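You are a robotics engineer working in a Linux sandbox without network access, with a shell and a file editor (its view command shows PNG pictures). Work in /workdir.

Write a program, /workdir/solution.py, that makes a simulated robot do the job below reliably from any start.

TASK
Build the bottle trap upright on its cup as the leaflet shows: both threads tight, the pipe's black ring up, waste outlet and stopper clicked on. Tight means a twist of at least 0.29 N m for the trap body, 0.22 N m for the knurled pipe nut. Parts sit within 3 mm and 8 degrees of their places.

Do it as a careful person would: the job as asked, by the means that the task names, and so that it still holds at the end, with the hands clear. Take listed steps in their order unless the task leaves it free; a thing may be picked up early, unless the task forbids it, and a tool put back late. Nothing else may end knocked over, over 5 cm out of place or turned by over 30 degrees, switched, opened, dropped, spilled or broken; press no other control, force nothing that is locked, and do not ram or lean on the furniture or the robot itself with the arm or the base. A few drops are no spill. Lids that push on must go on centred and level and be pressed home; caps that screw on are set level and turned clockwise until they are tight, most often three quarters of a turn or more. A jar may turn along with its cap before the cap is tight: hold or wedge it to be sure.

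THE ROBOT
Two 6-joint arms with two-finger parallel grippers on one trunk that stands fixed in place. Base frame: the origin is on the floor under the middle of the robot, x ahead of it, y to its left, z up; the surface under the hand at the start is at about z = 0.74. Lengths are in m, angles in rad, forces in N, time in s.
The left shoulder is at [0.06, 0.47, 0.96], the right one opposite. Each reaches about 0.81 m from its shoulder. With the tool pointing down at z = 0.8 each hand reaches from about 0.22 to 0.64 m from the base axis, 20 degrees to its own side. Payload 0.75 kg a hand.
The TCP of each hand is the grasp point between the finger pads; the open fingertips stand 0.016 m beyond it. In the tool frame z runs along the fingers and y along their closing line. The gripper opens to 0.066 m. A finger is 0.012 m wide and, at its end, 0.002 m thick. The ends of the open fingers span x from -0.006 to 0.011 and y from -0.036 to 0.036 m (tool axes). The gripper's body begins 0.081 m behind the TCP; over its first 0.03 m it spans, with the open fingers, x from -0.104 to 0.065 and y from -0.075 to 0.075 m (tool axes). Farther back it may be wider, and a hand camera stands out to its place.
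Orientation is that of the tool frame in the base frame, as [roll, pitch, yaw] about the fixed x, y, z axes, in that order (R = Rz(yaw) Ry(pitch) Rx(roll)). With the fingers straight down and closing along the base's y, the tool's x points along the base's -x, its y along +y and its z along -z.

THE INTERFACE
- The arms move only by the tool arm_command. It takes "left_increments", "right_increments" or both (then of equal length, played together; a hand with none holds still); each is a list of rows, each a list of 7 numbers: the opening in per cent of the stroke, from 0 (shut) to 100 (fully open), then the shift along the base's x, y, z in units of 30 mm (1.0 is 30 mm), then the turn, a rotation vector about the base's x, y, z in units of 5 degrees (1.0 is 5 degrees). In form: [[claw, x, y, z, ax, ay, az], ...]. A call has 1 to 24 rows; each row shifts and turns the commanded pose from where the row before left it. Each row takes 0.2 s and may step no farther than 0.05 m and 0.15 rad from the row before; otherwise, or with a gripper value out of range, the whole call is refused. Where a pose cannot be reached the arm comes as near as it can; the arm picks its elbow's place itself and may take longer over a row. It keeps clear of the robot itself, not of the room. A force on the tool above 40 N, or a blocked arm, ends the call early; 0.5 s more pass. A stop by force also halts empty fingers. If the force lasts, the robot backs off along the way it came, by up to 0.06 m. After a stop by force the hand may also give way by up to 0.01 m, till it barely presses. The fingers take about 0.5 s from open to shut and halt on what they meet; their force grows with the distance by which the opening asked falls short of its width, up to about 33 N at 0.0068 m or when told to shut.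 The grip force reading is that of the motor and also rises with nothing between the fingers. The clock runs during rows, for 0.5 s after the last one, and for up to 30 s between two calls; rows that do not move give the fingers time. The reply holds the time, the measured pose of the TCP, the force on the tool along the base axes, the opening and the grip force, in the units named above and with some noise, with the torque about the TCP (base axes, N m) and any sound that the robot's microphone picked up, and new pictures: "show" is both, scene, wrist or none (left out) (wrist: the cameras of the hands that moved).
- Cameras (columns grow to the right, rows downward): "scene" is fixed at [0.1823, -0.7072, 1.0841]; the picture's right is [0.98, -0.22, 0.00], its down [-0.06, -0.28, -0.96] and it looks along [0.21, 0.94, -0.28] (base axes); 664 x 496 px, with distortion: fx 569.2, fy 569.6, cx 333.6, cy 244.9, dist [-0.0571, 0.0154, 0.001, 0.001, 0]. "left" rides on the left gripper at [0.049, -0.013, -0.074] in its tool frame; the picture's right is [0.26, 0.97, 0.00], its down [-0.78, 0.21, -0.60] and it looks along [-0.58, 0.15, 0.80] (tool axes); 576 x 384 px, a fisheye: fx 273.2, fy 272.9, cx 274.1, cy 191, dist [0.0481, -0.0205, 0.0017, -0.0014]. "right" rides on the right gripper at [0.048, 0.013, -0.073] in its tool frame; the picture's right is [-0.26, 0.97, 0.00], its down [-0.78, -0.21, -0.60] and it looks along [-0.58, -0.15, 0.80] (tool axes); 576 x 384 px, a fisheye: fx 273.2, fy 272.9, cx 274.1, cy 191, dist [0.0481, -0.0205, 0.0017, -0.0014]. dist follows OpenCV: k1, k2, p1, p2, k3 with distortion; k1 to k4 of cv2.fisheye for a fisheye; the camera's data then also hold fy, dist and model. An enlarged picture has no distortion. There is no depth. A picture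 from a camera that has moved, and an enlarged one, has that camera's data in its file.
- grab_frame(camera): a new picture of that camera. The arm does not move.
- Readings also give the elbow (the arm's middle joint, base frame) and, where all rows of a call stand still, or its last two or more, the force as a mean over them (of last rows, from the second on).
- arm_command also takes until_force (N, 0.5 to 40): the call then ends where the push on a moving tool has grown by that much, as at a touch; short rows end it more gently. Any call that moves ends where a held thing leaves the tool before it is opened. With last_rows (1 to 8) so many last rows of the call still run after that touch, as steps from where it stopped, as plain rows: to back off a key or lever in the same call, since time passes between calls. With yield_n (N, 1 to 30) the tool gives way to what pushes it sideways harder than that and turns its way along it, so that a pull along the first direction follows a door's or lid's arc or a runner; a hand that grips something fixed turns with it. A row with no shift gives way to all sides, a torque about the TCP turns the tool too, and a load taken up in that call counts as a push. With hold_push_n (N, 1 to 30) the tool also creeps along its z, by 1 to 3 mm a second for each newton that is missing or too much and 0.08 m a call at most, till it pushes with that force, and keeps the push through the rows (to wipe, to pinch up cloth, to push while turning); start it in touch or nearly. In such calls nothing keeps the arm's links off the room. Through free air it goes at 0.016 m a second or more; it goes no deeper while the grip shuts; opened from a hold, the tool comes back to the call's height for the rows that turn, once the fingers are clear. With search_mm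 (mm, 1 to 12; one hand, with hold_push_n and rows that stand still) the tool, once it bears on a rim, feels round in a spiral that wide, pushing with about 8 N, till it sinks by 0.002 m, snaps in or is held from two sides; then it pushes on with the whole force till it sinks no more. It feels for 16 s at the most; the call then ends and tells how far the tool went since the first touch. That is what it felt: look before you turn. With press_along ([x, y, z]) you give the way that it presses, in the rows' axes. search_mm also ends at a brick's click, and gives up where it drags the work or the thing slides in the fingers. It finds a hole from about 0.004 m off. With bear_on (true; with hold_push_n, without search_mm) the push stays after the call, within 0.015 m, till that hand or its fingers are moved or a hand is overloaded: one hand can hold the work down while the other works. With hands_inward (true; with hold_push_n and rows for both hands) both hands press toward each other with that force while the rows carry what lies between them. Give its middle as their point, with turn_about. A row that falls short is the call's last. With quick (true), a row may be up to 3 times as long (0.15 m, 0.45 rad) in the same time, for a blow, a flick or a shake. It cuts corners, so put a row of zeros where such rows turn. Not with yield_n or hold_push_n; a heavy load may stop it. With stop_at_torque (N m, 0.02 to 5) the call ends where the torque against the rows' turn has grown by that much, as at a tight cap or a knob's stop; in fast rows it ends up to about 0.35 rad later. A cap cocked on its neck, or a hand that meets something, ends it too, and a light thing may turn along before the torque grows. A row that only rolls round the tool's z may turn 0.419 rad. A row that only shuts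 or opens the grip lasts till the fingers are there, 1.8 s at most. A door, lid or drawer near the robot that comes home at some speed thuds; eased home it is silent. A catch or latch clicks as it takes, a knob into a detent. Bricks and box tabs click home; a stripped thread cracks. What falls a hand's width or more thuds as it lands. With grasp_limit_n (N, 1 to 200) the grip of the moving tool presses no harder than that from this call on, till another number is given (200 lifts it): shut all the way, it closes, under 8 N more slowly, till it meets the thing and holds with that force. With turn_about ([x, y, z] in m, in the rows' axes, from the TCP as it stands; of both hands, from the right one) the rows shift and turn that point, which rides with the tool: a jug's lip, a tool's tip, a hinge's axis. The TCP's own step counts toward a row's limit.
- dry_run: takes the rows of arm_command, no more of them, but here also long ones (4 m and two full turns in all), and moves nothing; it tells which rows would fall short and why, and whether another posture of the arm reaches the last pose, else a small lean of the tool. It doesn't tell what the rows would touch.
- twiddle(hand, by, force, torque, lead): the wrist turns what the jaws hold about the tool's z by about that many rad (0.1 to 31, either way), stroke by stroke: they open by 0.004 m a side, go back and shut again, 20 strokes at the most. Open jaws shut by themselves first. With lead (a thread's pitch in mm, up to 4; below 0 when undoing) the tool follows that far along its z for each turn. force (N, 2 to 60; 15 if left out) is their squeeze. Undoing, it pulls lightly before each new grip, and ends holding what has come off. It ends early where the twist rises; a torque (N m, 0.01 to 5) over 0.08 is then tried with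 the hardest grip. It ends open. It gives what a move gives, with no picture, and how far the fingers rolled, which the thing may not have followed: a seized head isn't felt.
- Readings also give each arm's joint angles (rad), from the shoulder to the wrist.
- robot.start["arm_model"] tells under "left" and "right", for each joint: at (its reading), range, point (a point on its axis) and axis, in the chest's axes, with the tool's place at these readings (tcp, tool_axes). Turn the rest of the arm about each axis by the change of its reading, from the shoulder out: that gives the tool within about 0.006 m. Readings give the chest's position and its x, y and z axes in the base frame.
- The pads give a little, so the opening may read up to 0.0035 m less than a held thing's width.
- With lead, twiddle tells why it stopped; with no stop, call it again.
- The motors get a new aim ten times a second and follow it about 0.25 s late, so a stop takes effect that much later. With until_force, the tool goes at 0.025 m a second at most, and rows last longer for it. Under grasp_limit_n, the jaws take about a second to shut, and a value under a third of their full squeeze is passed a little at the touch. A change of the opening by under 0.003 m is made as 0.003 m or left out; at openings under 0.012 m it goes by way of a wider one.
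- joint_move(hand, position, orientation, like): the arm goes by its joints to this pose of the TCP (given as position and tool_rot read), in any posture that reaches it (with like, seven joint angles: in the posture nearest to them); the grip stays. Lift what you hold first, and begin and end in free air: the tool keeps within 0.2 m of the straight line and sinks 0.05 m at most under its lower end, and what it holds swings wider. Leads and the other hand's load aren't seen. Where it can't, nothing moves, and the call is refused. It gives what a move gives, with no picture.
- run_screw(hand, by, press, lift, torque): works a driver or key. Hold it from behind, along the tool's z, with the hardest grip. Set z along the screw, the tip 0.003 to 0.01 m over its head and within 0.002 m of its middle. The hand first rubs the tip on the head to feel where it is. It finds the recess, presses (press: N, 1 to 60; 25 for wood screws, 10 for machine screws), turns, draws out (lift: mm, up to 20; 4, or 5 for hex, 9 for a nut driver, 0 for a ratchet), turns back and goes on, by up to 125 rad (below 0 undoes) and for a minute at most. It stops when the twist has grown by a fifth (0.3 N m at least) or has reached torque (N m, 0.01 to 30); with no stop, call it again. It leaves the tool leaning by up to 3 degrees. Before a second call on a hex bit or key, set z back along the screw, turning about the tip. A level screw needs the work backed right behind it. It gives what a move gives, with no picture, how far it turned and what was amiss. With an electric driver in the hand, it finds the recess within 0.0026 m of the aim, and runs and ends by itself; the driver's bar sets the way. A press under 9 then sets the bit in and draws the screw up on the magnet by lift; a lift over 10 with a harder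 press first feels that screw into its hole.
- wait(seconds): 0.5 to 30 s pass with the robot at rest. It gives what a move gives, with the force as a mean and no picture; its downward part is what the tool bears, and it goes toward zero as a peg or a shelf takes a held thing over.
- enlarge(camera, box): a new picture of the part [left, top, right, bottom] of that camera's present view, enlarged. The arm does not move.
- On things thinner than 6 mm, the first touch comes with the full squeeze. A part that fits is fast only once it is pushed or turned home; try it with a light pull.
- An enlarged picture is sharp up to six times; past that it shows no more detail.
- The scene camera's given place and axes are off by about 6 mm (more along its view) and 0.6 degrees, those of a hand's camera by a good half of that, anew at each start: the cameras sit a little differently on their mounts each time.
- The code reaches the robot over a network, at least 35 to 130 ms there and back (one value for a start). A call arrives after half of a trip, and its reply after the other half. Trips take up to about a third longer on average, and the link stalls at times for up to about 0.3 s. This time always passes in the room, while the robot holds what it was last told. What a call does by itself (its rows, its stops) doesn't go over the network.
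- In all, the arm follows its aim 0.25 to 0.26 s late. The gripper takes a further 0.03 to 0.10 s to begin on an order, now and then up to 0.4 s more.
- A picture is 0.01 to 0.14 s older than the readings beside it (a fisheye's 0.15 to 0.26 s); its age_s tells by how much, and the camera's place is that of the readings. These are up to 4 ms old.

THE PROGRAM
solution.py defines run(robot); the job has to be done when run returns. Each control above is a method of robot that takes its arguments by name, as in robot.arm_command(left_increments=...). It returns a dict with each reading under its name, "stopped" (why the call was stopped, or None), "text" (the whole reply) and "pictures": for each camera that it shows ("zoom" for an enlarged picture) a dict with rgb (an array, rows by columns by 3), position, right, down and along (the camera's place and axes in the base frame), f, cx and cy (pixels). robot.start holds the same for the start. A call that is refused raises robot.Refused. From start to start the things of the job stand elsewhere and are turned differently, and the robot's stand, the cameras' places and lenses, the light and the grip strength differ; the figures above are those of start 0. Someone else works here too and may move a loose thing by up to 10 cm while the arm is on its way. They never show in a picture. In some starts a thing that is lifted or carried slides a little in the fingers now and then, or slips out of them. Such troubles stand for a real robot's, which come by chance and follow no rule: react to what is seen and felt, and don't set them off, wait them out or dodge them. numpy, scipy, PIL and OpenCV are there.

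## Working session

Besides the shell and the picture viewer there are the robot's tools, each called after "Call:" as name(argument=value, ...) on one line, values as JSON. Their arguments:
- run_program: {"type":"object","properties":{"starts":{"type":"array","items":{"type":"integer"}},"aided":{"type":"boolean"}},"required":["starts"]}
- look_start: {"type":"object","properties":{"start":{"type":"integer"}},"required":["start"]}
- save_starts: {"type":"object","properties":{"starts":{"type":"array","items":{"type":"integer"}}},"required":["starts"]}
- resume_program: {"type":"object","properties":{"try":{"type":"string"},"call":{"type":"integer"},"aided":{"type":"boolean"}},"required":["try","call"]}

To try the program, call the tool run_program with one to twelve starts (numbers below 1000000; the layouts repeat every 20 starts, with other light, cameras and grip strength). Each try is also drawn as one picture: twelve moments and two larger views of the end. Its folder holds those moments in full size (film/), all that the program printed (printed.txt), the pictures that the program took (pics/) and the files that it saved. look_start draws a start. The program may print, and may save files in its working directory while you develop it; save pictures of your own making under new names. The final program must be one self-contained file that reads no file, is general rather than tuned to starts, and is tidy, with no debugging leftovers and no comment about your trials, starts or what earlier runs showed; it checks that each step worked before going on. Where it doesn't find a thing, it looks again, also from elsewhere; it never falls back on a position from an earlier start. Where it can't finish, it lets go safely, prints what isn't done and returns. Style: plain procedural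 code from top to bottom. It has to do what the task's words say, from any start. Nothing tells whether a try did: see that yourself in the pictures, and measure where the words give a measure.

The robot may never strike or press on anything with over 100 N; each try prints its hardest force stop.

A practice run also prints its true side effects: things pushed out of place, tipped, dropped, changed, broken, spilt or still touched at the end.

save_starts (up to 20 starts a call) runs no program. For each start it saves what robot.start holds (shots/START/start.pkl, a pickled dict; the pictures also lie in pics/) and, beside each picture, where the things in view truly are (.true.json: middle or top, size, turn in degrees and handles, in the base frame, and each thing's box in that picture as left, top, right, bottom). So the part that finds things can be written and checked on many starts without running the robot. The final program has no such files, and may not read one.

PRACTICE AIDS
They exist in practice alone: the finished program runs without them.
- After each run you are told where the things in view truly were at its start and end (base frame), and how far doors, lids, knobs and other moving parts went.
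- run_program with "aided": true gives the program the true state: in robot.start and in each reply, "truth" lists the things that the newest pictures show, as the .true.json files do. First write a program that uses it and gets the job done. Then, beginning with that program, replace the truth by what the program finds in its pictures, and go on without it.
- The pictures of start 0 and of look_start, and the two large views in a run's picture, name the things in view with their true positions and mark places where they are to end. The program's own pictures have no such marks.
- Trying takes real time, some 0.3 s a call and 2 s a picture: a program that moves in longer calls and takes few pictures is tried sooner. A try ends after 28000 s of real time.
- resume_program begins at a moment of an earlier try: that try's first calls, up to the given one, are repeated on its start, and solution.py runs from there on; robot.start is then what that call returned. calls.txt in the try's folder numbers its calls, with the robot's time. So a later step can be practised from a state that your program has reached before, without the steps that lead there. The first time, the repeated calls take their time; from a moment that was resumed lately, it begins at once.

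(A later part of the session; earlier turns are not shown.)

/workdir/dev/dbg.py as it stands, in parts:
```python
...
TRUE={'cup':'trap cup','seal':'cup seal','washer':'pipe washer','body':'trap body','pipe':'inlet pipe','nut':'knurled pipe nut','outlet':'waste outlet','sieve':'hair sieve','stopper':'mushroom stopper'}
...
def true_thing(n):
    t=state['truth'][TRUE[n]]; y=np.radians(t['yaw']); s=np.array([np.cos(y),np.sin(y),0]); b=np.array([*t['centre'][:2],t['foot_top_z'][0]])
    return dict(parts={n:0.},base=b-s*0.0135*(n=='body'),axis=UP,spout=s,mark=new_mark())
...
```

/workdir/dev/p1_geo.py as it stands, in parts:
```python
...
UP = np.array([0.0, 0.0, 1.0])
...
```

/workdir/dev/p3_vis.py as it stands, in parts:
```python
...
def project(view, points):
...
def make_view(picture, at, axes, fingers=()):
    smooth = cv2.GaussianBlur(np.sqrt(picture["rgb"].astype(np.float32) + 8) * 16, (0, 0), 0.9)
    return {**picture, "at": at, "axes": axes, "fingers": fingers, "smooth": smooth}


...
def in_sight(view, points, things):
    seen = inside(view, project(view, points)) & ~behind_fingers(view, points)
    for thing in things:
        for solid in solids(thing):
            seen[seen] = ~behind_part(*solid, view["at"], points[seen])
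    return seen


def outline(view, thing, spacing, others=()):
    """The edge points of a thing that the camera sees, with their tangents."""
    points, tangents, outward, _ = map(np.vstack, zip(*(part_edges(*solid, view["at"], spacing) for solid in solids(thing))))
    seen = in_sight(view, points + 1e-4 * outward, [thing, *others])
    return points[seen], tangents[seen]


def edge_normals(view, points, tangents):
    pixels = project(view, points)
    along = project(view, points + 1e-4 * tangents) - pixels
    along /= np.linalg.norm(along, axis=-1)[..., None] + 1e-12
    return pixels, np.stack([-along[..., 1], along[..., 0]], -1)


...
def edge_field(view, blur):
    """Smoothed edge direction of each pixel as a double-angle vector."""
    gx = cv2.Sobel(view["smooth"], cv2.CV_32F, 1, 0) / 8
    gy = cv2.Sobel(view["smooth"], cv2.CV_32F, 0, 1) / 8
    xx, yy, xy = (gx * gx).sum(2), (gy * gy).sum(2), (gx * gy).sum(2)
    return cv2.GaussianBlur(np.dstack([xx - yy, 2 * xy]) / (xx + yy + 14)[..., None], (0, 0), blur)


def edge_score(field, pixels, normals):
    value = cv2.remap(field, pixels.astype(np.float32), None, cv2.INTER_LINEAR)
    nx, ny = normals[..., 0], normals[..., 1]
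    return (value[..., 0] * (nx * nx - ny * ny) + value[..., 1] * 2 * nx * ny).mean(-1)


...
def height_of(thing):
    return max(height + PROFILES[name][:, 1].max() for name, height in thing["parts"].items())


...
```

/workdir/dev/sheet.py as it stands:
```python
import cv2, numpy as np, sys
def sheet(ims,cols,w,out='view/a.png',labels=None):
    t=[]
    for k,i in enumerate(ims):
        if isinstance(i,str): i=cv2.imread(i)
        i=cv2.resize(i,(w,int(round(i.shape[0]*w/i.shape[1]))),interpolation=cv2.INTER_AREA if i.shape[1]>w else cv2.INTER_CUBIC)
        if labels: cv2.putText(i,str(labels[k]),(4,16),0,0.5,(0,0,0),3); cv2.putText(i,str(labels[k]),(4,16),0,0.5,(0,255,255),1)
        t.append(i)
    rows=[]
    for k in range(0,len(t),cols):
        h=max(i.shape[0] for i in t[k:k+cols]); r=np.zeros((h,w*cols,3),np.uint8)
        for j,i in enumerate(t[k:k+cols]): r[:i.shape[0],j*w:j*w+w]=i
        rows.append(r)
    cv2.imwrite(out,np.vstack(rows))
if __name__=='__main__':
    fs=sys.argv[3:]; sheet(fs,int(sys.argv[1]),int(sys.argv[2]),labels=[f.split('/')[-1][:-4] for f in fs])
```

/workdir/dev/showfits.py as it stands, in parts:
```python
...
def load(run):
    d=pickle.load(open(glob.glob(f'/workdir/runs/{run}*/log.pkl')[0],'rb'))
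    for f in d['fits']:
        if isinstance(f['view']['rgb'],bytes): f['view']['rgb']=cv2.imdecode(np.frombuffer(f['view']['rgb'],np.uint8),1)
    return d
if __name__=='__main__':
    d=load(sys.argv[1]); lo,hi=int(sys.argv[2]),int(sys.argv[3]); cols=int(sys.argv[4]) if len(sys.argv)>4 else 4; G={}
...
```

```bash
cd /workdir; cat > dev/d0.py <<'EOF'
exec(open('/workdir/dev/lib.py').read())
ims=[]
for k in map(int,sys.argv[1:]):
    S=pickle.load(open(glob.glob(f'/workdir/runs/02[56]_start{k}/survey.pkl')[0],'rb'))
    ims+=[s['view']['rgb'][...,::-1].copy() for s in S]
sheet(ims,3,576)
EOF
python3 dev/d0.py 1 7
```

```text
(no output)
```

View /workdir/view/a.png

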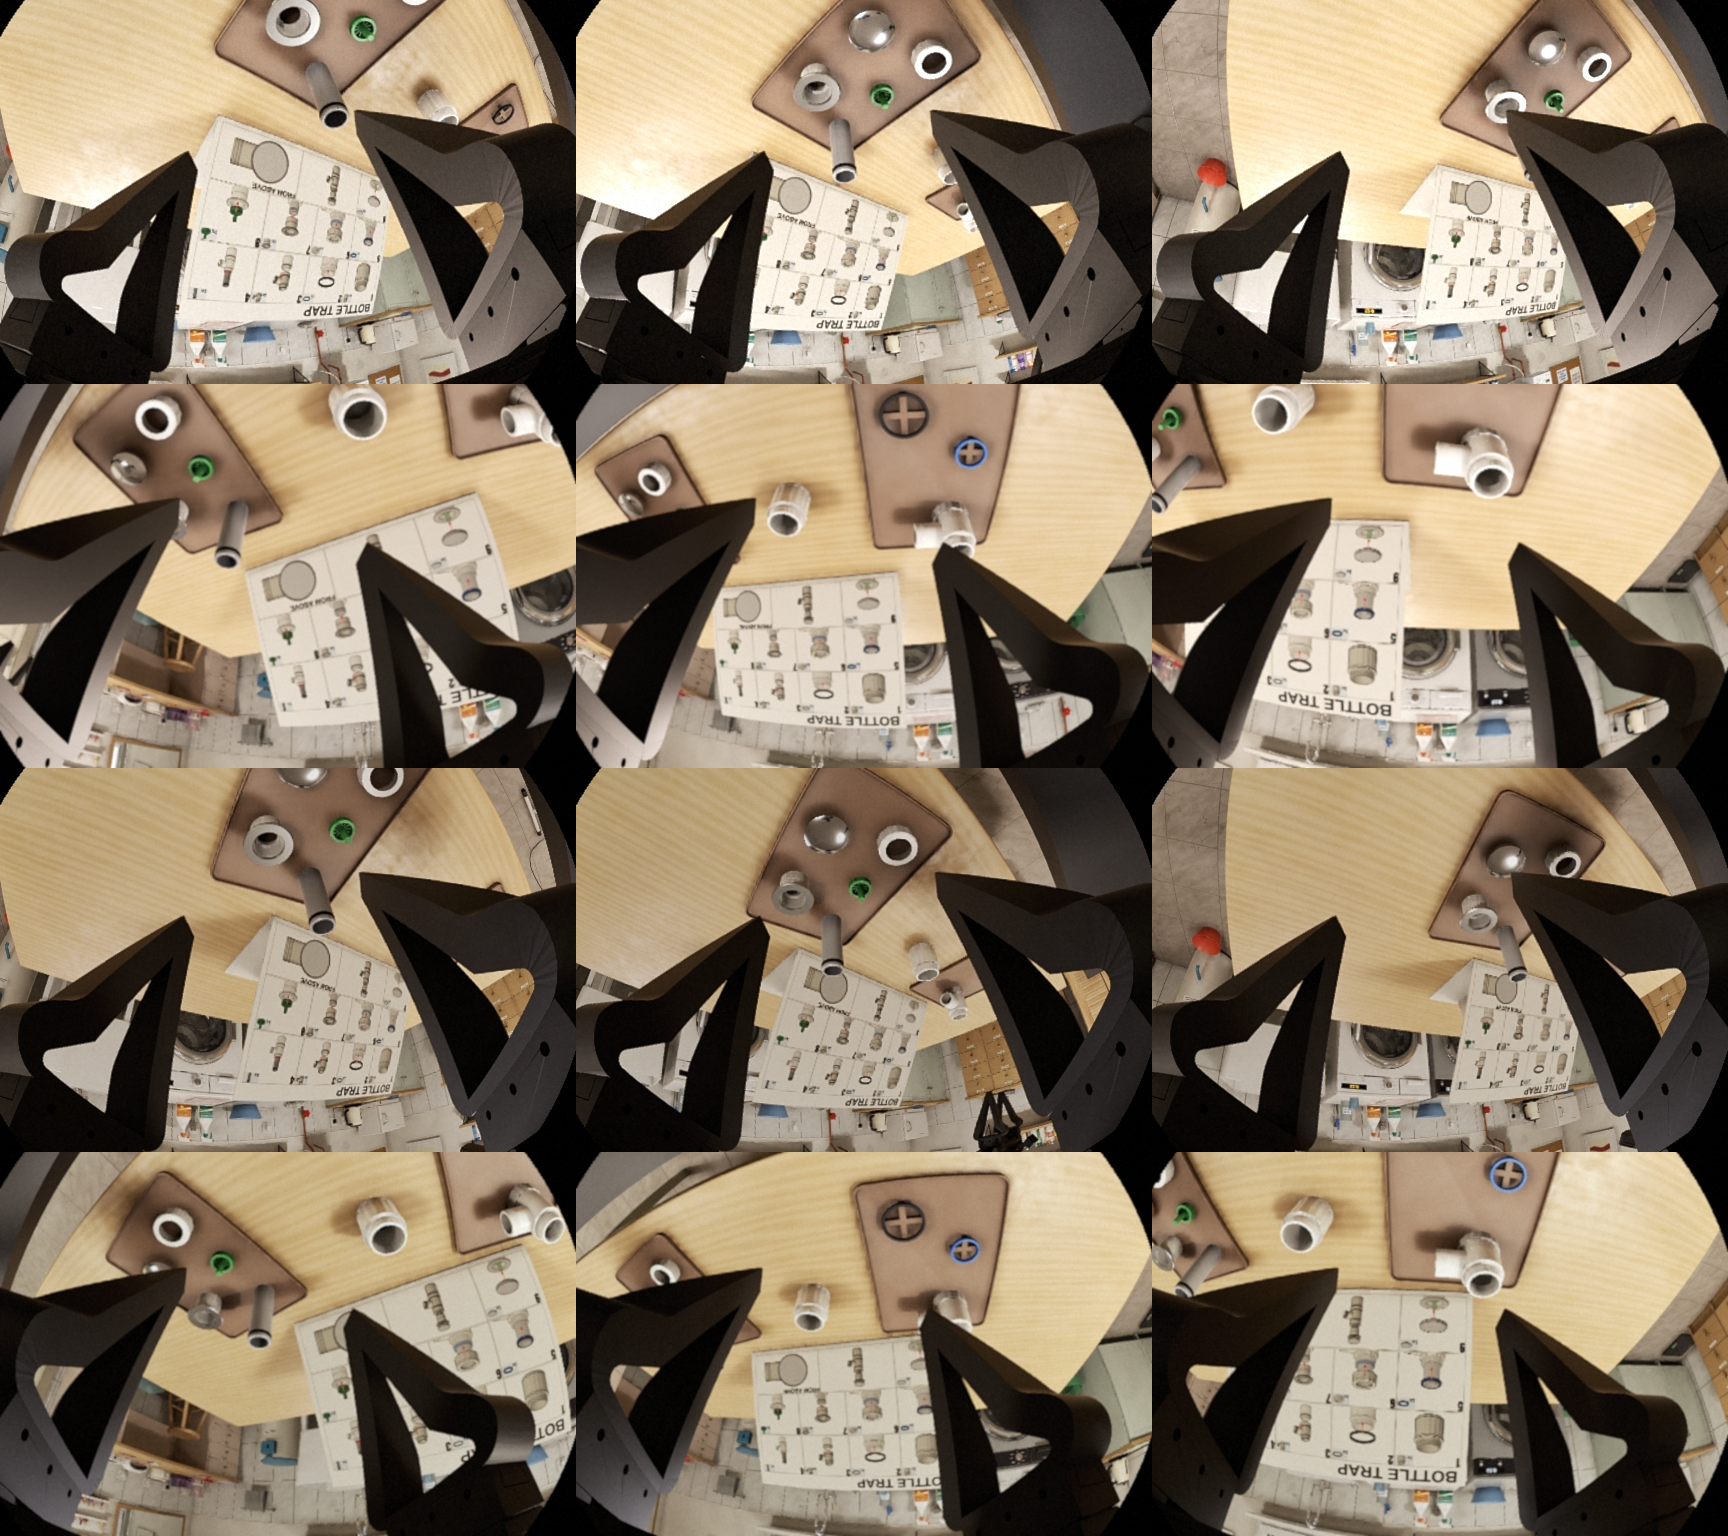

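Call:
run_program(starts=[10,11,12,13,14,15,16,17,18,19], aided=true)

```text
start 10: the program ran to its end; ended at 17 s after 16 calls; force stops 0; side effects: none; picture: runs/026_start10/film.png
truly, at the start (base frame, m): trap cup middle [0.416, 0.237, 0.77], turned -103.0 degrees; cup seal middle [0.335, 0.432, 0.755], turned -96.0 degrees; inlet pipe middle [0.518, 0.03, 0.795], turned -92.0 degrees; pipe washer middle [0.393, 0.506, 0.756], turned -96.0 degrees; hair sieve middle [0.433, 0.034, 0.762], turned -92.0 degrees; trap body middle [0.499, 0.464, 0.783], turned -96.0 degrees; knurled pipe nut middle [0.348, 0.037, 0.755], turned -92.0 degrees; waste outlet middle [0.47, -0.053, 0.765], turned -92.0 degrees; mushroom stopper middle [0.375, -0.049, 0.755], turned -92.0 degrees; brown waste tray middle [0.427, -0.006, 0.745], turned -92.0 degrees; brown trap tray middle [0.424, 0.462, 0.746], turned -96.0 degrees
truly, at the end (base frame, m): trap cup middle [0.416, 0.237, 0.77], turned -103.0 degrees; cup seal middle [0.335, 0.432, 0.755], turned -96.0 degrees; inlet pipe middle [0.518, 0.03, 0.795], turned -92.0 degrees; pipe washer middle [0.393, 0.506, 0.756], turned -96.0 degrees; hair sieve middle [0.433, 0.034, 0.762], turned -92.0 degrees; trap body middle [0.499, 0.464, 0.783], turned -96.0 degrees; knurled pipe nut middle [0.348, 0.037, 0.755], turned -92.0 degrees; waste outlet middle [0.47, -0.053, 0.765], turned -92.0 degrees; mushroom stopper middle [0.375, -0.049, 0.755], turned -92.0 degrees; brown trap tray middle [0.424, 0.462, 0.746], turned -96.0 degrees; brown waste tray middle [0.427, -0.006, 0.745], turned -92.0 degrees; bottle trap leaflet middle [0.746, 0.24, 0.873], turned -100.0 degrees
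left True [ 44.67 -10.71 -73.91]
right True [ 50.23  11.82 -72.67]

start 11: the program ran to its end; ended at 18 s after 16 calls; force stops 0; side effects: none; picture: runs/026_start11/film.png
truly, at the start (base frame, m): trap cup middle [0.405, 0.213, 0.77], turned -73.0 degrees; cup seal middle [0.304, 0.437, 0.755], turned -97.0 degrees; inlet pipe middle [0.463, 0.02, 0.795], turned -111.0 degrees; pipe washer middle [0.362, 0.511, 0.756], turned -97.0 degrees; hair sieve middle [0.383, 0.049, 0.762], turned -111.0 degrees; trap body middle [0.468, 0.469, 0.783], turned -97.0 degrees; knurled pipe nut middle [0.304, 0.079, 0.755], turned -111.0 degrees; waste outlet middle [0.391, -0.044, 0.765], turned -111.0 degrees; mushroom stopper middle [0.302, -0.011, 0.755], turned -111.0 degrees; brown trap tray middle [0.393, 0.467, 0.746], turned -97.0 degrees; bottle trap leaflet middle [0.685, 0.179, 0.873], turned -82.0 degrees; brown waste tray middle [0.364, 0.014, 0.745], turned -111.0 degrees
truly, at the end (base frame, m): trap cup middle [0.405, 0.213, 0.77], turned -73.0 degrees; cup seal middle [0.304, 0.437, 0.755], turned -97.0 degrees; inlet pipe middle [0.463, 0.02, 0.795], turned -111.0 degrees; pipe washer middle [0.362, 0.511, 0.756], turned -97.0 degrees; hair sieve middle [0.383, 0.049, 0.762], turned -111.0 degrees; trap body middle [0.468, 0.469, 0.783], turned -97.0 degrees; knurled pipe nut middle [0.304, 0.079, 0.755], turned -111.0 degrees; waste outlet middle [0.391, -0.044, 0.765], turned -111.0 degrees; mushroom stopper middle [0.302, -0.011, 0.755], turned -111.0 degrees; brown trap tray middle [0.393, 0.467, 0.746], turned -97.0 degrees; brown waste tray middle [0.364, 0.014, 0.745], turned -111.0 degrees; bottle trap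 leaflet middle [0.685, 0.179, 0.873], turned -82.0 degrees
left True [ 46.37 -12.52 -74.71]
right True [ 46.41  13.42 -69.41]

start 12: the program ran to its end; ended at 19 s after 16 calls; force stops 0; side effects: none; picture: runs/026_start12/film.png
truly, at the start (base frame, m): trap cup middle [0.43, 0.139, 0.77], turned -83.0 degrees; cup seal middle [0.315, 0.337, 0.755], turned -99.0 degrees; inlet pipe middle [0.5, -0.074, 0.795], turned -99.0 degrees; pipe washer middle [0.377, 0.408, 0.756], turned -99.0 degrees; hair sieve middle [0.416, -0.062, 0.762], turned -99.0 degrees; trap body middle [0.481, 0.362, 0.783], turned -99.0 degrees; knurled pipe nut middle [0.332, -0.049, 0.755], turned -99.0 degrees; waste outlet middle [0.443, -0.152, 0.765], turned -99.0 degrees; mushroom stopper middle [0.349, -0.137, 0.755], turned -99.0 degrees; brown waste tray middle [0.405, -0.1, 0.745], turned -99.0 degrees; brown trap tray middle [0.405, 0.364, 0.746], turned -99.0 degrees; bottle trap leaflet middle [0.684, 0.175, 0.873], turned -89.0 degrees
truly, at the end (base frame, m): trap cup middle [0.43, 0.139, 0.77], turned -83.0 degrees; cup seal middle [0.315, 0.337, 0.755], turned -99.0 degrees; inlet pipe middle [0.5, -0.074, 0.795], turned -99.0 degrees; pipe washer middle [0.377, 0.408, 0.756], turned -99.0 degrees; hair sieve middle [0.416, -0.062, 0.762], turned -99.0 degrees; trap body middle [0.481, 0.362, 0.783], turned -99.0 degrees; knurled pipe nut middle [0.332, -0.049, 0.755], turned -99.0 degrees; waste outlet middle [0.443, -0.152, 0.765], turned -99.0 degrees; mushroom stopper middle [0.349, -0.137, 0.755], turned -99.0 degrees; brown trap tray middle [0.405, 0.364, 0.746], turned -99.0 degrees; brown waste tray middle [0.405,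 -0.1, 0.745], turned -99.0 degrees; bottle trap leaflet middle [0.684, 0.175, 0.873], turned -89.0 degrees
left True [ 50.73 -11.01 -75.69]
right True [ 44.78   9.58 -68.76]

start 13: the program ran to its end; ended at 18 s after 16 calls; force stops 0; side effects: none; picture: runs/026_start13/film.png
truly, at the start (base frame, m): trap cup middle [0.506, 0.132, 0.77], turned -73.0 degrees; cup seal middle [0.411, 0.3, 0.755], turned -85.0 degrees; inlet pipe middle [0.538, -0.046, 0.795], turned -80.0 degrees; pipe washer middle [0.455, 0.384, 0.756], turned -85.0 degrees; hair sieve middle [0.454, -0.06, 0.762], turned -80.0 degrees; trap body middle [0.567, 0.363, 0.783], turned -85.0 degrees; knurled pipe nut middle [0.37, -0.075, 0.755], turned -80.0 degrees; waste outlet middle [0.508, -0.137, 0.765], turned -80.0 degrees; mushroom stopper middle [0.415, -0.154, 0.755], turned -80.0 degrees; brown waste tray middle [0.456, -0.101, 0.745], turned -80.0 degrees; brown trap tray middle [0.493, 0.347, 0.746], turned -85.0 degrees
truly, at the end (base frame, m): trap cup middle [0.506, 0.132, 0.77], turned -73.0 degrees; cup seal middle [0.411, 0.3, 0.755], turned -85.0 degrees; inlet pipe middle [0.538, -0.046, 0.795], turned -80.0 degrees; pipe washer middle [0.455, 0.384, 0.756], turned -85.0 degrees; hair sieve middle [0.454, -0.06, 0.762], turned -80.0 degrees; trap body middle [0.567, 0.363, 0.783], turned -85.0 degrees; knurled pipe nut middle [0.37, -0.075, 0.755], turned -80.0 degrees; waste outlet middle [0.508, -0.137, 0.765], turned -80.0 degrees; mushroom stopper middle [0.415, -0.154, 0.755], turned -80.0 degrees; brown trap tray middle [0.493, 0.347, 0.746], turned -85.0 degrees; brown waste tray middle [0.456, -0.101, 0.745], turned -80.0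 degrees
left True [ 46.7  -10.51 -70.69]
right True [ 42.53   8.45 -68.15]

start 14: the program ran to its end; ended at 19 s after 16 calls; force stops 0; side effects: none; picture: runs/026_start14/film.png
truly, at the start (base frame, m): trap cup middle [0.417, 0.163, 0.77], turned -66.0 degrees; cup seal middle [0.294, 0.388, 0.755], turned -100.0 degrees; inlet pipe middle [0.448, -0.011, 0.795], turned -90.0 degrees; pipe washer middle [0.357, 0.458, 0.756], turned -100.0 degrees; hair sieve middle [0.363, -0.011, 0.762], turned -90.0 degrees; trap body middle [0.46, 0.41, 0.783], turned -100.0 degrees; knurled pipe nut middle [0.278, -0.012, 0.755], turned -90.0 degrees; waste outlet middle [0.403, -0.096, 0.765], turned -90.0 degrees; mushroom stopper middle [0.308, -0.097, 0.755], turned -90.0 degrees; brown waste tray middle [0.358, -0.051, 0.745], turned -90.0 degrees; brown trap tray middle [0.384, 0.413, 0.746], turned -100.0 degrees; bottle trap leaflet middle [0.674, 0.2, 0.873], turned -88.0 degrees
truly, at the end (base frame, m): trap cup middle [0.417, 0.163, 0.77], turned -66.0 degrees; cup seal middle [0.294, 0.388, 0.755], turned -100.0 degrees; inlet pipe middle [0.448, -0.011, 0.795], turned -90.0 degrees; pipe washer middle [0.357, 0.458, 0.756], turned -100.0 degrees; hair sieve middle [0.363, -0.011, 0.762], turned -90.0 degrees; trap body middle [0.46, 0.41, 0.783], turned -100.0 degrees; knurled pipe nut middle [0.278, -0.012, 0.755], turned -90.0 degrees; waste outlet middle [0.403, -0.096, 0.765], turned -90.0 degrees; mushroom stopper middle [0.308, -0.097, 0.755], turned -90.0 degrees; brown trap tray middle [0.384, 0.413, 0.746], turned -100.0 degrees; brown waste tray middle [0.358, -0.051, 0.745], turned -90.0 degrees; bottle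 trap leaflet middle [0.674, 0.2, 0.873], turned -88.0 degrees
left True [ 50.86 -16.16 -78.31]
right True [ 47.67  11.33 -73.8 ]

start 15: the program ran to its end; ended at 18 s after 16 calls; force stops 0; side effects: none; picture: runs/026_start15/film.png
truly, at the start (base frame, m): trap cup middle [0.377, 0.116, 0.77], turned -60.0 degrees; cup seal middle [0.298, 0.311, 0.755], turned -92.0 degrees; inlet pipe middle [0.466, -0.065, 0.795], turned -97.0 degrees; pipe washer middle [0.351, 0.389, 0.756], turned -92.0 degrees; hair sieve middle [0.382, -0.054, 0.762], turned -97.0 degrees; trap body middle [0.46, 0.355, 0.783], turned -92.0 degrees; knurled pipe nut middle [0.297, -0.043, 0.755], turned -97.0 degrees; waste outlet middle [0.411, -0.143, 0.765], turned -97.0 degrees; mushroom stopper middle [0.316, -0.132, 0.755], turned -97.0 degrees; brown trap tray middle [0.385, 0.348, 0.746], turned -92.0 degrees; brown waste tray middle [0.372, -0.093, 0.745], turned -97.0 degrees; bottle trap leaflet middle [0.696, 0.169, 0.873], turned -91.0 degrees
truly, at the end (base frame, m): trap cup middle [0.377, 0.116, 0.77], turned -60.0 degrees; cup seal middle [0.298, 0.311, 0.755], turned -92.0 degrees; inlet pipe middle [0.466, -0.065, 0.795], turned -97.0 degrees; pipe washer middle [0.351, 0.389, 0.756], turned -92.0 degrees; hair sieve middle [0.382, -0.054, 0.762], turned -97.0 degrees; trap body middle [0.46, 0.355, 0.783], turned -92.0 degrees; knurled pipe nut middle [0.297, -0.043, 0.755], turned -97.0 degrees; waste outlet middle [0.411, -0.143, 0.765], turned -97.0 degrees; mushroom stopper middle [0.316, -0.132, 0.755], turned -97.0 degrees; brown trap tray middle [0.385, 0.348, 0.746], turned -92.0 degrees; brown waste tray middle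 [0.372, -0.093, 0.745], turned -97.0 degrees; bottle trap leaflet middle [0.696, 0.169, 0.873], turned -91.0 degrees
left True [ 49.32 -11.7  -76.41]
right True [ 54.13  15.31 -79.52]

start 16: the program ran to its end; ended at 17 s after 16 calls; force stops 0; side effects: none; picture: runs/026_start16/film.png
truly, at the start (base frame, m): trap cup middle [0.416, 0.066, 0.77], turned -73.0 degrees; cup seal middle [0.275, 0.262, 0.755], turned -89.0 degrees; inlet pipe middle [0.45, -0.092, 0.795], turned -81.0 degrees; pipe washer middle [0.324, 0.343, 0.756], turned -89.0 degrees; hair sieve middle [0.366, -0.105, 0.762], turned -81.0 degrees; trap body middle [0.434, 0.314, 0.783], turned -89.0 degrees; knurled pipe nut middle [0.282, -0.118, 0.755], turned -81.0 degrees; waste outlet middle [0.418, -0.183, 0.765], turned -81.0 degrees; mushroom stopper middle [0.325, -0.198, 0.755], turned -81.0 degrees; brown waste tray middle [0.367, -0.145, 0.745], turned -81.0 degrees; brown trap tray middle [0.359, 0.303, 0.746], turned -89.0 degrees; bottle trap leaflet middle [0.676, 0.086, 0.873], turned -103.0 degrees
truly, at the end (base frame, m): trap cup middle [0.416, 0.066, 0.77], turned -73.0 degrees; cup seal middle [0.275, 0.262, 0.755], turned -89.0 degrees; inlet pipe middle [0.45, -0.092, 0.795], turned -81.0 degrees; pipe washer middle [0.324, 0.343, 0.756], turned -89.0 degrees; hair sieve middle [0.366, -0.105, 0.762], turned -81.0 degrees; trap body middle [0.434, 0.314, 0.783], turned -89.0 degrees; knurled pipe nut middle [0.282, -0.118, 0.755], turned -81.0 degrees; waste outlet middle [0.418, -0.183, 0.765], turned -81.0 degrees; mushroom stopper middle [0.325, -0.198, 0.755], turned -81.0 degrees; brown waste tray middle [0.367, -0.145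, 0.745], turned -81.0 degrees; brown trap tray middle [0.359, 0.303, 0.746], turned -89.0 degrees
left True [ 50.33 -11.4  -74.14]
right True [ 51.13  16.46 -80.16]

start 17: the program ran to its end; ended at 18 s after 16 calls; force stops 0; side effects: none; picture: runs/026_start17/film.png
truly, at the start (base frame, m): trap cup middle [0.443, 0.186, 0.77], turned -80.0 degrees; cup seal middle [0.314, 0.359, 0.755], turned -86.0 degrees; inlet pipe middle [0.499, 0.008, 0.795], turned -88.0 degrees; pipe washer middle [0.359, 0.442, 0.756], turned -86.0 degrees; hair sieve middle [0.414, 0.005, 0.762], turned -88.0 degrees; trap body middle [0.47, 0.42, 0.783], turned -86.0 degrees; knurled pipe nut middle [0.329, 0.002, 0.755], turned -88.0 degrees; waste outlet middle [0.457, -0.079, 0.765], turned -88.0 degrees; mushroom stopper middle [0.362, -0.082, 0.755], turned -88.0 degrees; brown waste tray middle [0.411, -0.035, 0.745], turned -88.0 degrees; brown trap tray middle [0.396, 0.404, 0.746], turned -86.0 degrees
truly, at the end (base frame, m): trap cup middle [0.443, 0.186, 0.77], turned -80.0 degrees; cup seal middle [0.314, 0.359, 0.755], turned -86.0 degrees; inlet pipe middle [0.499, 0.008, 0.795], turned -88.0 degrees; pipe washer middle [0.359, 0.442, 0.756], turned -86.0 degrees; hair sieve middle [0.414, 0.005, 0.762], turned -88.0 degrees; trap body middle [0.47, 0.42, 0.783], turned -86.0 degrees; knurled pipe nut middle [0.329, 0.002, 0.755], turned -88.0 degrees; waste outlet middle [0.457, -0.079, 0.765], turned -88.0 degrees; mushroom stopper middle [0.362, -0.082, 0.755], turned -88.0 degrees; brown trap tray middle [0.396, 0.404, 0.746], turned -86.0 degrees; brown waste tray middle [0.411, -0.035, 0.745], turned -88.0 degrees
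left True [ 46.9  -10.38 -73.31]
right True [ 48.49   9.75 -76.57]

start 18: the program ran to its end; ended at 19 s after 16 calls; force stops 0; side effects: none; picture: runs/026_start18/film.png
truly, at the start (base frame, m): trap cup middle [0.423, 0.117, 0.77], turned -77.0 degrees; cup seal middle [0.296, 0.343, 0.755], turned -99.0 degrees; inlet pipe middle [0.447, -0.067, 0.795], turned -99.0 degrees; pipe washer middle [0.358, 0.413, 0.756], turned -99.0 degrees; hair sieve middle [0.363, -0.054, 0.762], turned -99.0 degrees; trap body middle [0.462, 0.367, 0.783], turned -99.0 degrees; knurled pipe nut middle [0.279, -0.041, 0.755], turned -99.0 degrees; waste outlet middle [0.39, -0.144, 0.765], turned -99.0 degrees; mushroom stopper middle [0.296, -0.129, 0.755], turned -99.0 degrees; brown waste tray middle [0.352, -0.093, 0.745], turned -99.0 degrees; brown trap tray middle [0.386, 0.368, 0.746], turned -99.0 degrees; bottle trap leaflet middle [0.688, 0.164, 0.873], turned -82.0 degrees
truly, at the end (base frame, m): trap cup middle [0.423, 0.117, 0.77], turned -77.0 degrees; cup seal middle [0.296, 0.343, 0.755], turned -99.0 degrees; inlet pipe middle [0.447, -0.067, 0.795], turned -99.0 degrees; pipe washer middle [0.358, 0.413, 0.756], turned -99.0 degrees; hair sieve middle [0.363, -0.054, 0.762], turned -99.0 degrees; trap body middle [0.462, 0.367, 0.783], turned -99.0 degrees; knurled pipe nut middle [0.279, -0.041, 0.755], turned -99.0 degrees; waste outlet middle [0.39, -0.144, 0.765], turned -99.0 degrees; mushroom stopper middle [0.296, -0.129, 0.755], turned -99.0 degrees; brown trap tray middle [0.386, 0.368, 0.746], turned -99.0 degrees; brown waste tray middle [0.352, -0.093, 0.745], turned -99.0 degrees; bottle trap leaflet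 middle [0.688, 0.164, 0.873], turned -82.0 degrees
left True [ 46.78 -11.47 -74.39]
right True [ 47.22  14.29 -76.96]

start 19: the program ran to its end; ended at 19 s after 16 calls; force stops 0; side effects: none; picture: runs/026_start19/film.png
truly, at the start (base frame, m): trap cup middle [0.421, 0.113, 0.77], turned -74.0 degrees; cup seal middle [0.333, 0.288, 0.755], turned -99.0 degrees; inlet pipe middle [0.487, -0.127, 0.795], turned -92.0 degrees; pipe washer middle [0.395, 0.359, 0.756], turned -99.0 degrees; hair sieve middle [0.402, -0.123, 0.762], turned -92.0 degrees; trap body middle [0.499, 0.311, 0.783], turned -99.0 degrees; knurled pipe nut middle [0.317, -0.12, 0.755], turned -92.0 degrees; waste outlet middle [0.439, -0.21, 0.765], turned -92.0 degrees; mushroom stopper middle [0.344, -0.206, 0.755], turned -92.0 degrees; brown waste tray middle [0.396, -0.163, 0.745], turned -92.0 degrees; brown trap tray middle [0.423, 0.313, 0.746], turned -99.0 degrees
truly, at the end (base frame, m): trap cup middle [0.421, 0.113, 0.77], turned -74.0 degrees; cup seal middle [0.333, 0.288, 0.755], turned -99.0 degrees; inlet pipe middle [0.487, -0.127, 0.795], turned -92.0 degrees; pipe washer middle [0.395, 0.359, 0.756], turned -99.0 degrees; hair sieve middle [0.402, -0.123, 0.762], turned -92.0 degrees; trap body middle [0.499, 0.311, 0.783], turned -99.0 degrees; knurled pipe nut middle [0.317, -0.12, 0.755], turned -92.0 degrees; waste outlet middle [0.439, -0.21, 0.765], turned -92.0 degrees; mushroom stopper middle [0.344, -0.206, 0.755], turned -92.0 degrees; brown waste tray middle [0.396, -0.163, 0.745], turned -92.0 degrees; brown trap tray middle [0.423, 0.313, 0.746], turned -99.0 degrees
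left True [ 53.23 -13.35 -78.26]
right True [ 49.74  11.24 -78.23]
```

```bash
cd /workdir; cat dev/s1.py; python3 dev/s1.py | cut -c1-200
```

```text
import json,glob,numpy as np,cv2,sys
sys.path.insert(0,'/workdir/dev'); from sheet import sheet
R=np.array([0.06,-0.47]);L=np.array([0.06,0.47]); ims=[]
for s in range(20):
    T={}
    for f in glob.glob(f'/workdir/shots/{s}/pics/*.true.json'):
        j=json.load(open(f)); 
        for t in (j if isinstance(j,list) else j.get('things',j.get('truth'))): T[t['name']]=t
    X,Y=np.meshgrid(np.arange(0.2,0.7,0.002),np.arange(-0.3,0.5,0.002),indexing='ij'); P=np.stack([X,Y],-1)
    def box(t):
        a=np.radians(t['yaw']); u=np.array([np.cos(a),np.sin(a)]); v=np.array([-u[1],u[0]]); d=P-t['centre'][:2]
        return np.hypot(np.maximum(abs(d@u)-t['size'][0]/2,0),np.maximum(abs(d@v)-t['size'][1]/2,0))
    tr=np.minimum(box(T['brown waste tray']),box(T.get('brown trap tray',T['brown waste tray']))); dr=np.linalg.norm(P-R,axis=-1); dl=np.linalg.norm(P-L,axis=-1)
    out=(P-R)/dr[...,None]; clear=np.ones(X.shape)
    for n,r,hh in (('knurled pipe nut',.025,.025),('hair sieve',.016,.039),('inlet pipe',.016,.105),('waste outlet',.029,.045),('mushroom stopper',.027,.024)):
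        if n not in T: print('   missing',n); continue
        d=np.array(T[n]['centre'][:2])-P; b=-(d*out).sum(-1); l=out[...,0]*d[...,1]-out[...,1]*d[...,0]
        if hh>0.06: c=np.hypot(np.maximum(np.maximum(b-0.2,-b),0),np.maximum(abs(l)-np.where(b<0.13,0.08,0.04),0))-r
        else: c=np.hypot(np.maximum(np.maximum(b-0.115,-b),0),np.maximum(abs(l)-np.where(b<0.04,0.055,0.03),0))-r
        clear=np.minimum(clear,c)
    c=np.array(T['trap cup']['centre'][:2]); i=(np.linalg.norm(P-c,axis=-1)).argmin()
    line=f"{s:2d} cup {c} dr {dr.flat[i]:.3f} dl {dl.flat[i]:.3f} tray {tr.flat[i]:.3f} clear {clear.flat[i]:.3f} leaflet {box(T.get('bottle trap leaflet',T['trap cup'])).flat[i]:.3f}"
    for xm in (0.33,0.36):
        ok=(tr>0.038)&(dl<0.52)&(X>=xm)&(clear>0.015); k=np.where(ok,dr,9).argmin(); line+=f" | best {P.reshape(-1,2)[k].round(3)} dr {dr.flat[k]:.3f} dl {dl.flat[k]:.3f}"
    print(line)
 0 cup [0.449 0.11 ] dr 0.698 dl 0.529 tray 0.090 clear 0.086 leaflet 0.194 | best [0.33  0.026] dr 0.565 dl 0.520 | best [0.36  0.046] dr 0.597 dl 0.519
 1 cup [0.39  0.247] dr 0.788 dl 0.399 tray 0.106 clear 0.065 leaflet 0.196 | best [0.368 0.188] dr 0.727 dl 0.418 | best [0.368 0.188] dr 0.727 dl 0.418
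 2 cup [0.438 0.161] dr 0.735 dl 0.489 tray 0.097 clear 0.078 leaflet 0.151 | best [0.33  0.096] dr 0.627 dl 0.461 | best [0.36  0.112] dr 0.655 dl 0.467
 3 cup [0.379 0.116] dr 0.667 dl 0.476 tray 0.117 clear 0.048 leaflet 0.179 | best [0.342 0.094] dr 0.631 dl 0.470 | best [0.38  0.074] dr 0.631 dl 0.509
 4 cup [0.471 0.198] dr 0.784 dl 0.492 tray 0.162 clear 0.076 leaflet 0.000 | best [0.33  0.142] dr 0.669 dl 0.425 | best [0.364 0.136] dr 0.678 dl 0.452
 5 cup [0.413 0.019] dr 0.602 dl 0.573 tray 0.109 clear 0.035 leaflet 0.140 | best [0.33  0.026] dr 0.565 dl 0.520 | best [0.36  0.046] dr 0.597 dl 0.519
 6 cup [0.371 0.116] dr 0.663 dl 0.471 tray 0.094 clear 0.112 leaflet 0.211 | best [0.33  0.026] dr 0.565 dl 0.520 | best [0.36  0.046] dr 0.597 dl 0.519
 7 cup [0.458 0.254] dr 0.826 dl 0.453 tray 0.098 clear 0.077 leaflet 0.133 | best [0.33  0.178] dr 0.702 dl 0.398 | best [0.36  0.182] dr 0.718 dl 0.416
 8 cup [0.449 0.159] dr 0.738 dl 0.498 tray 0.100 clear 0.032 leaflet 0.189 | best [0.33  0.116] dr 0.645 dl 0.445 | best [0.36  0.132] dr 0.673 dl 0.452
 9 cup [0.455 0.123] dr 0.711 dl 0.526 tray 0.136 clear 0.061 leaflet 0.000 | best [0.33  0.086] dr 0.618 dl 0.469 | best [0.36  0.104] dr 0.648 dl 0.473
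10 cup [0.416 0.237] dr 0.791 dl 0.426 tray 0.131 clear 0.068 leaflet 0.000 | best [0.33  0.176] dr 0.700 dl 0.399 | best [0.36  0.194] dr 0.729 dl 0.408
11 cup [0.405 0.213] dr 0.764 dl 0.430 tray 0.104 clear 0.024 leaflet 0.177 | best [0.412 0.196] dr 0.753 dl 0.446 | best [0.412 0.196] dr 0.753 dl 0.446
12 cup [0.43  0.139] dr 0.712 dl 0.497 tray 0.124 clear 0.071 leaflet 0.158 | best [0.33 0.1 ] dr 0.631 dl 0.458 | best [0.36  0.108] dr 0.651 dl 0.470
13 cup [0.506 0.132] dr 0.749 dl 0.560 tray 0.120 clear 0.036 leaflet 0.000 | best [0.33  0.026] dr 0.565 dl 0.520 | best [0.36  0.048] dr 0.599 dl 0.518
14 cup [0.417 0.163] dr 0.725 dl 0.471 tray 0.118 clear 0.046 leaflet 0.163 | best [0.336 0.132] dr 0.662 dl 0.436 | best [0.36  0.122] dr 0.664 dl 0.459
15 cup [0.377 0.116] dr 0.666 dl 0.475 tray 0.113 clear 0.037 leaflet 0.223 | best [0.332 0.112] dr 0.642 dl 0.450 | best [0.39  0.082] dr 0.643 dl 0.509
16 cup [0.416 0.066] dr 0.643 dl 0.538 tray 0.106 clear 0.020 leaflet 0.152 | best [0.332 0.032] dr 0.571 dl 0.516 | best [0.36  0.046] dr 0.597 dl 0.519
17 cup [0.443 0.186] dr 0.759 dl 0.476 tray 0.125 clear 0.043 leaflet 0.000 | best [0.33  0.156] dr 0.682 dl 0.414 | best [0.36  0.158] dr 0.696 dl 0.433
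18 cup [0.423 0.117] dr 0.689 dl 0.506 tray 0.122 clear 0.045 leaflet 0.174 | best [0.37  0.086] dr 0.637 dl 0.494 | best [0.37  0.086] dr 0.637 dl 0.494
19 cup [0.421 0.113] dr 0.684 dl 0.508 tray 0.104 clear 0.107 leaflet 0.000 | best [0.33  0.034] dr 0.572 dl 0.513 | best [0.36  0.046] dr 0.597 dl 0.519
```

```bash
cd /workdir; cat > dev/d1.py <<'EOF'
exec(open('/workdir/dev/lib.py').read())
import time
def candidates(view, field, thing, low, high):
    grid=np.arange(-0.019,0.02,0.002); shifts=np.stack(np.meshgrid(grid,grid,[0.0]),-1).reshape(-1,3); found=[]
    for x in np.arange(low[0]+0.02,high[0],0.04):
        for y in np.arange(low[1]+0.02,high[1],0.04):
            base=np.array([x,y,thing['base'][2]])
            if not in_sight(view,base[None]+UP*height_of(thing)/2,[])[0]: continue
            points,tangents=outline({**view,'fingers':()},{**thing,'base':base},0.004)
            if len(points)<15: continue
            pixels,normals=edge_normals(view,points,tangents)
            s=edge_score(field,project(view,points+shifts[:,None]),normals)
            found.append((s.max(),base+shifts[s.argmax()]))
    found.sort(key=lambda f:-f[0]); out=[]
    for s,b in found:
        if all(np.linalg.norm(b-o)>0.025 for _,o in out): out.append((s,b))
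    return out[:5]
def tbase(S,n):
    t=S['truth'][TRUE[n]]; y=np.radians(t['yaw']); s=np.array([np.cos(y),np.sin(y),0]); return np.array([*t['centre'][:2],t['foot_top_z'][0]])-s*0.0135*(n=='body')
if __name__=='__main__':
  for k in map(int,sys.argv[1:]):
    SS=pickle.load(open(glob.glob(f'/workdir/runs/02[56]_start{k}/survey.pkl')[0],'rb')); line=f'{k:2d} '; t0=time.time()
    for i,names in ((1,('pipe','sieve','nut','outlet','stopper')),(3,('cup',)),(4,('cup','seal','washer')),(5,('body',))):
        S=SS[i]; v=S['view']; v=make_view(v,v['at'],v['axes'],v['fingers']); field=edge_field(v,1.0)
        for n in names:
            tb=tbase(SS[-1],n); c=candidates(v,field,dict(parts={n:0.},base=tb,axis=UP),S['spot'][:2]-[0.2,0.26],S['spot'][:2]+[0.22,0.26])
            r=[j for j,(s,b) in enumerate(c) if np.linalg.norm(b-tb)<0.05]; o=max([s for j,(s,b) in enumerate(c) if j not in r[:1]])
            line+=f'{n[:4]} '+(f'{r[0]} {c[r[0]][0]:.2f}/{o:.2f} {np.linalg.norm(c[r[0]][1]-tb)*1e3:2.0f}' if r else f'-    -/{o:.2f}   ')+'| '
    print(line,f'{time.time()-t0:.0f}s')
EOF
(python3 dev/d1.py 0 1 2 3 4 5 6 7 8 9 > /tmp/a.txt &  python3 dev/d1.py 10 11 12 13 14 15 16 17 18 19 > /tmp/b.txt; wait); cat /tmp/a.txt /tmp/b.txt
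```

```text
 0 pipe 0 0.52/0.40 32| siev 0 0.55/0.42 23| nut 0 0.59/0.47 25| outl 0 0.45/0.39 37| stop -    -/0.60   | cup 0 0.56/0.55 19| cup -    -/0.49   | seal 1 0.65/0.69 26| wash 0 0.77/0.49 23| body 1 0.46/0.55 17|  4s
 1 pipe 1 0.53/0.54 30| siev 0 0.45/0.40 27| nut 0 0.83/0.45 28| outl 1 0.48/0.51 21| stop 2 0.47/0.64 25| cup 0 0.73/0.73  8| cup 0 0.62/0.60  8| seal 0 0.78/0.70 11| wash 0 0.82/0.73 12| body 1 0.59/0.69  7|  4s
 2 pipe -    -/0.54   | siev 0 0.50/0.35 20| nut 0 0.88/0.53 15| outl 1 0.48/0.55 29| stop -    -/0.75   | cup 0 0.68/0.43  9| cup -    -/0.50   | seal 0 0.71/0.67 11| wash 0 0.81/0.64 11| body 0 0.65/0.57  5|  4s
 3 pipe 4 0.37/0.56  9| siev 0 0.51/0.43 19| nut 0 0.85/0.53 24| outl 0 0.66/0.50 22| stop 2 0.58/0.75 20| cup 0 0.67/0.58 13| cup -    -/0.51   | seal 0 0.71/0.66  9| wash 0 0.78/0.61 13| body 0 0.64/0.58  7|  4s
 4 pipe 0 0.62/0.50 18| siev 0 0.47/0.32 11| nut 0 0.86/0.41  8| outl 0 0.59/0.53 16| stop 2 0.54/0.80  5| cup 0 0.68/0.55  7| cup 1 0.52/0.53 14| seal 0 0.78/0.63  8| wash 0 0.79/0.67  8| body 0 0.58/0.55  6|  4s
 5 pipe 0 0.53/0.51 11| siev 0 0.59/0.42 11| nut -    -/0.56   | outl 0 0.50/0.42 13| stop -    -/0.57   | cup 1 0.58/0.63 10| cup -    -/0.53   | seal 0 0.77/0.61 16| wash 0 0.84/0.71  7| body 0 0.63/0.21 14|  4s
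 6 pipe 0 0.64/0.44  9| siev 0 0.63/0.38 10| nut -    -/0.49   | outl 0 0.68/0.33 10| stop -    -/0.52   | cup 0 0.63/0.59 30| cup -    -/0.49   | seal 1 0.63/0.70 37| wash 0 0.82/0.71 30| body 0 0.63/0.31 24|  4s
 7 pipe 1 0.48/0.50 14| siev 0 0.45/0.36  9| nut 0 0.86/0.38  8| outl 1 0.45/0.49  9| stop 1 0.59/0.73 16| cup 0 0.67/0.60  9| cup 0 0.54/0.52  6| seal 0 0.76/0.64 13| wash 0 0.78/0.73 14| body 1 0.56/0.58  9|  3s
 8 pipe 0 0.58/0.54 23| siev 0 0.45/0.42 16| nut 0 0.88/0.53 11| outl 1 0.47/0.52 21| stop 2 0.53/0.89 10| cup 0 0.66/0.62 15| cup -    -/0.52   | seal 0 0.77/0.67 23| wash 0 0.81/0.76 23| body 0 0.57/0.56 14|  3s
 9 pipe 3 0.41/0.63 42| siev 0 0.50/0.43 26| nut 0 0.91/0.62 18| outl 1 0.52/0.57 36| stop -    -/0.84   | cup 0 0.62/0.49 11| cup -    -/0.49   | seal 0 0.71/0.65  8| wash 0 0.78/0.47 13| body 0 0.64/0.50  7|  4s
10 pipe 1 0.52/0.54  6| siev 0 0.47/0.34  6| nut 0 0.86/0.38  5| outl 2 0.42/0.53  7| stop 2 0.56/0.79  8| cup 0 0.68/0.62  8| cup 0 0.57/0.52 10| seal 0 0.75/0.63 11| wash 0 0.77/0.76 15| body 1 0.55/0.60 11|  4s
11 pipe 0 0.63/0.40 25| siev 0 0.36/0.35 25| nut 1 0.54/0.58 26| outl 0 0.67/0.44 19| stop 3 0.49/0.70  7| cup 0 0.65/0.61 10| cup 4 0.25/0.59 18| seal 0 0.77/0.57 16| wash 0 0.74/0.45 18| body 1 0.53/0.59 11|  4s
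12 pipe -    -/0.65   | siev 0 0.53/0.43 15| nut 0 0.89/0.58 13| outl 0 0.64/0.52 14| stop 4 0.41/0.81  6| cup 0 0.65/0.55 13| cup 4 0.24/0.52 17| seal 0 0.79/0.59  9| wash 0 0.78/0.71 16| body 0 0.60/0.56 11|  4s
13 pipe -    -/0.54   | siev 0 0.48/0.44 13| nut 0 0.88/0.56 13| outl 0 0.72/0.59 19| stop 3 0.49/0.88  4| cup 0 0.57/0.52 11| cup 4 0.26/0.53 30| seal 0 0.75/0.61 26| wash 0 0.73/0.65 13| body 1 0.44/0.54 22|  4s
14 pipe 1 0.59/0.67 11| siev 0 0.49/0.40  8| nut 0 0.88/0.53  7| outl 0 0.55/0.52  8| stop -    -/0.85   | cup 0 0.66/0.61 15| cup -    -/0.54   | seal 0 0.79/0.57 18| wash 0 0.80/0.72 21| body 0 0.60/0.56 15|  4s
15 pipe 0 0.61/0.52 24| siev 0 0.52/0.38 19| nut 0 0.88/0.47 15| outl 0 0.65/0.52 17| stop 2 0.57/0.86 13| cup 0 0.65/0.57 12| cup -    -/0.51   | seal 0 0.72/0.63 18| wash 0 0.82/0.72 17| body 0 0.64/0.35 10|  4s
16 pipe 0 0.56/0.44 13| siev 0 0.52/0.46  9| nut -    -/0.49   | outl 0 0.52/0.37  9| stop -    -/0.47   | cup 1 0.52/0.52 17| cup -    -/0.51   | seal 0 0.75/0.55 19| wash 0 0.85/0.73 24| body 0 0.57/0.24 11|  4s
17 pipe 0 0.59/0.50 12| siev 0 0.47/0.37  5| nut 0 0.85/0.50  2| outl 0 0.55/0.51 13| stop 2 0.49/0.74  4| cup 0 0.68/0.59 12| cup 0 0.52/0.49 17| seal 0 0.71/0.68  7| wash 0 0.79/0.66 12| body 0 0.64/0.57 10|  4s
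18 pipe 0 0.65/0.64  7| siev 0 0.56/0.43  8| nut 0 0.87/0.53  9| outl 0 0.63/0.49  9| stop -    -/0.86   | cup 0 0.68/0.56  2| cup -    -/0.51   | seal 0 0.76/0.66  2| wash 0 0.82/0.56  5| body 0 0.63/0.56  3|  4s
19 pipe 0 0.61/0.45  7| siev 0 0.56/0.37  4| nut 2 0.49/0.54  4| outl 0 0.70/0.60  8| stop -    -/0.58   | cup 0 0.63/0.57 12| cup -    -/0.55   | seal 0 0.79/0.64 16| wash 0 0.77/0.45 12| body 0 0.62/0.50 15|  4s
```

```bash
cd /workdir; cat > dev/d2.py <<'EOF'
exec(open('/workdir/dev/lib.py').read())
ims=[]
for k in map(int,sys.argv[1:]):
    S=pickle.load(open(glob.glob(f'/workdir/runs/02[56]_start{k}/survey.pkl')[0],'rb'))
    for i in (1,4):
        rgb=S[i]['view']['rgb'][:200,150:480]; f=cv2.GaussianBlur(rgb.astype(np.float32),(0,0),0.8); w=(f[...,0]-f[...,2])/(f[...,0]+f[...,2]+30)
        ims+=[rgb[...,::-1].copy(),cv2.applyColorMap(np.clip((w+0.05)/0.4*255,0,255).astype(np.uint8),cv2.COLORMAP_JET)]
sheet(ims,4,440)
EOF
python3 dev/d2.py 1 3 5 9 12 16 18
```

```text
(no output)
```

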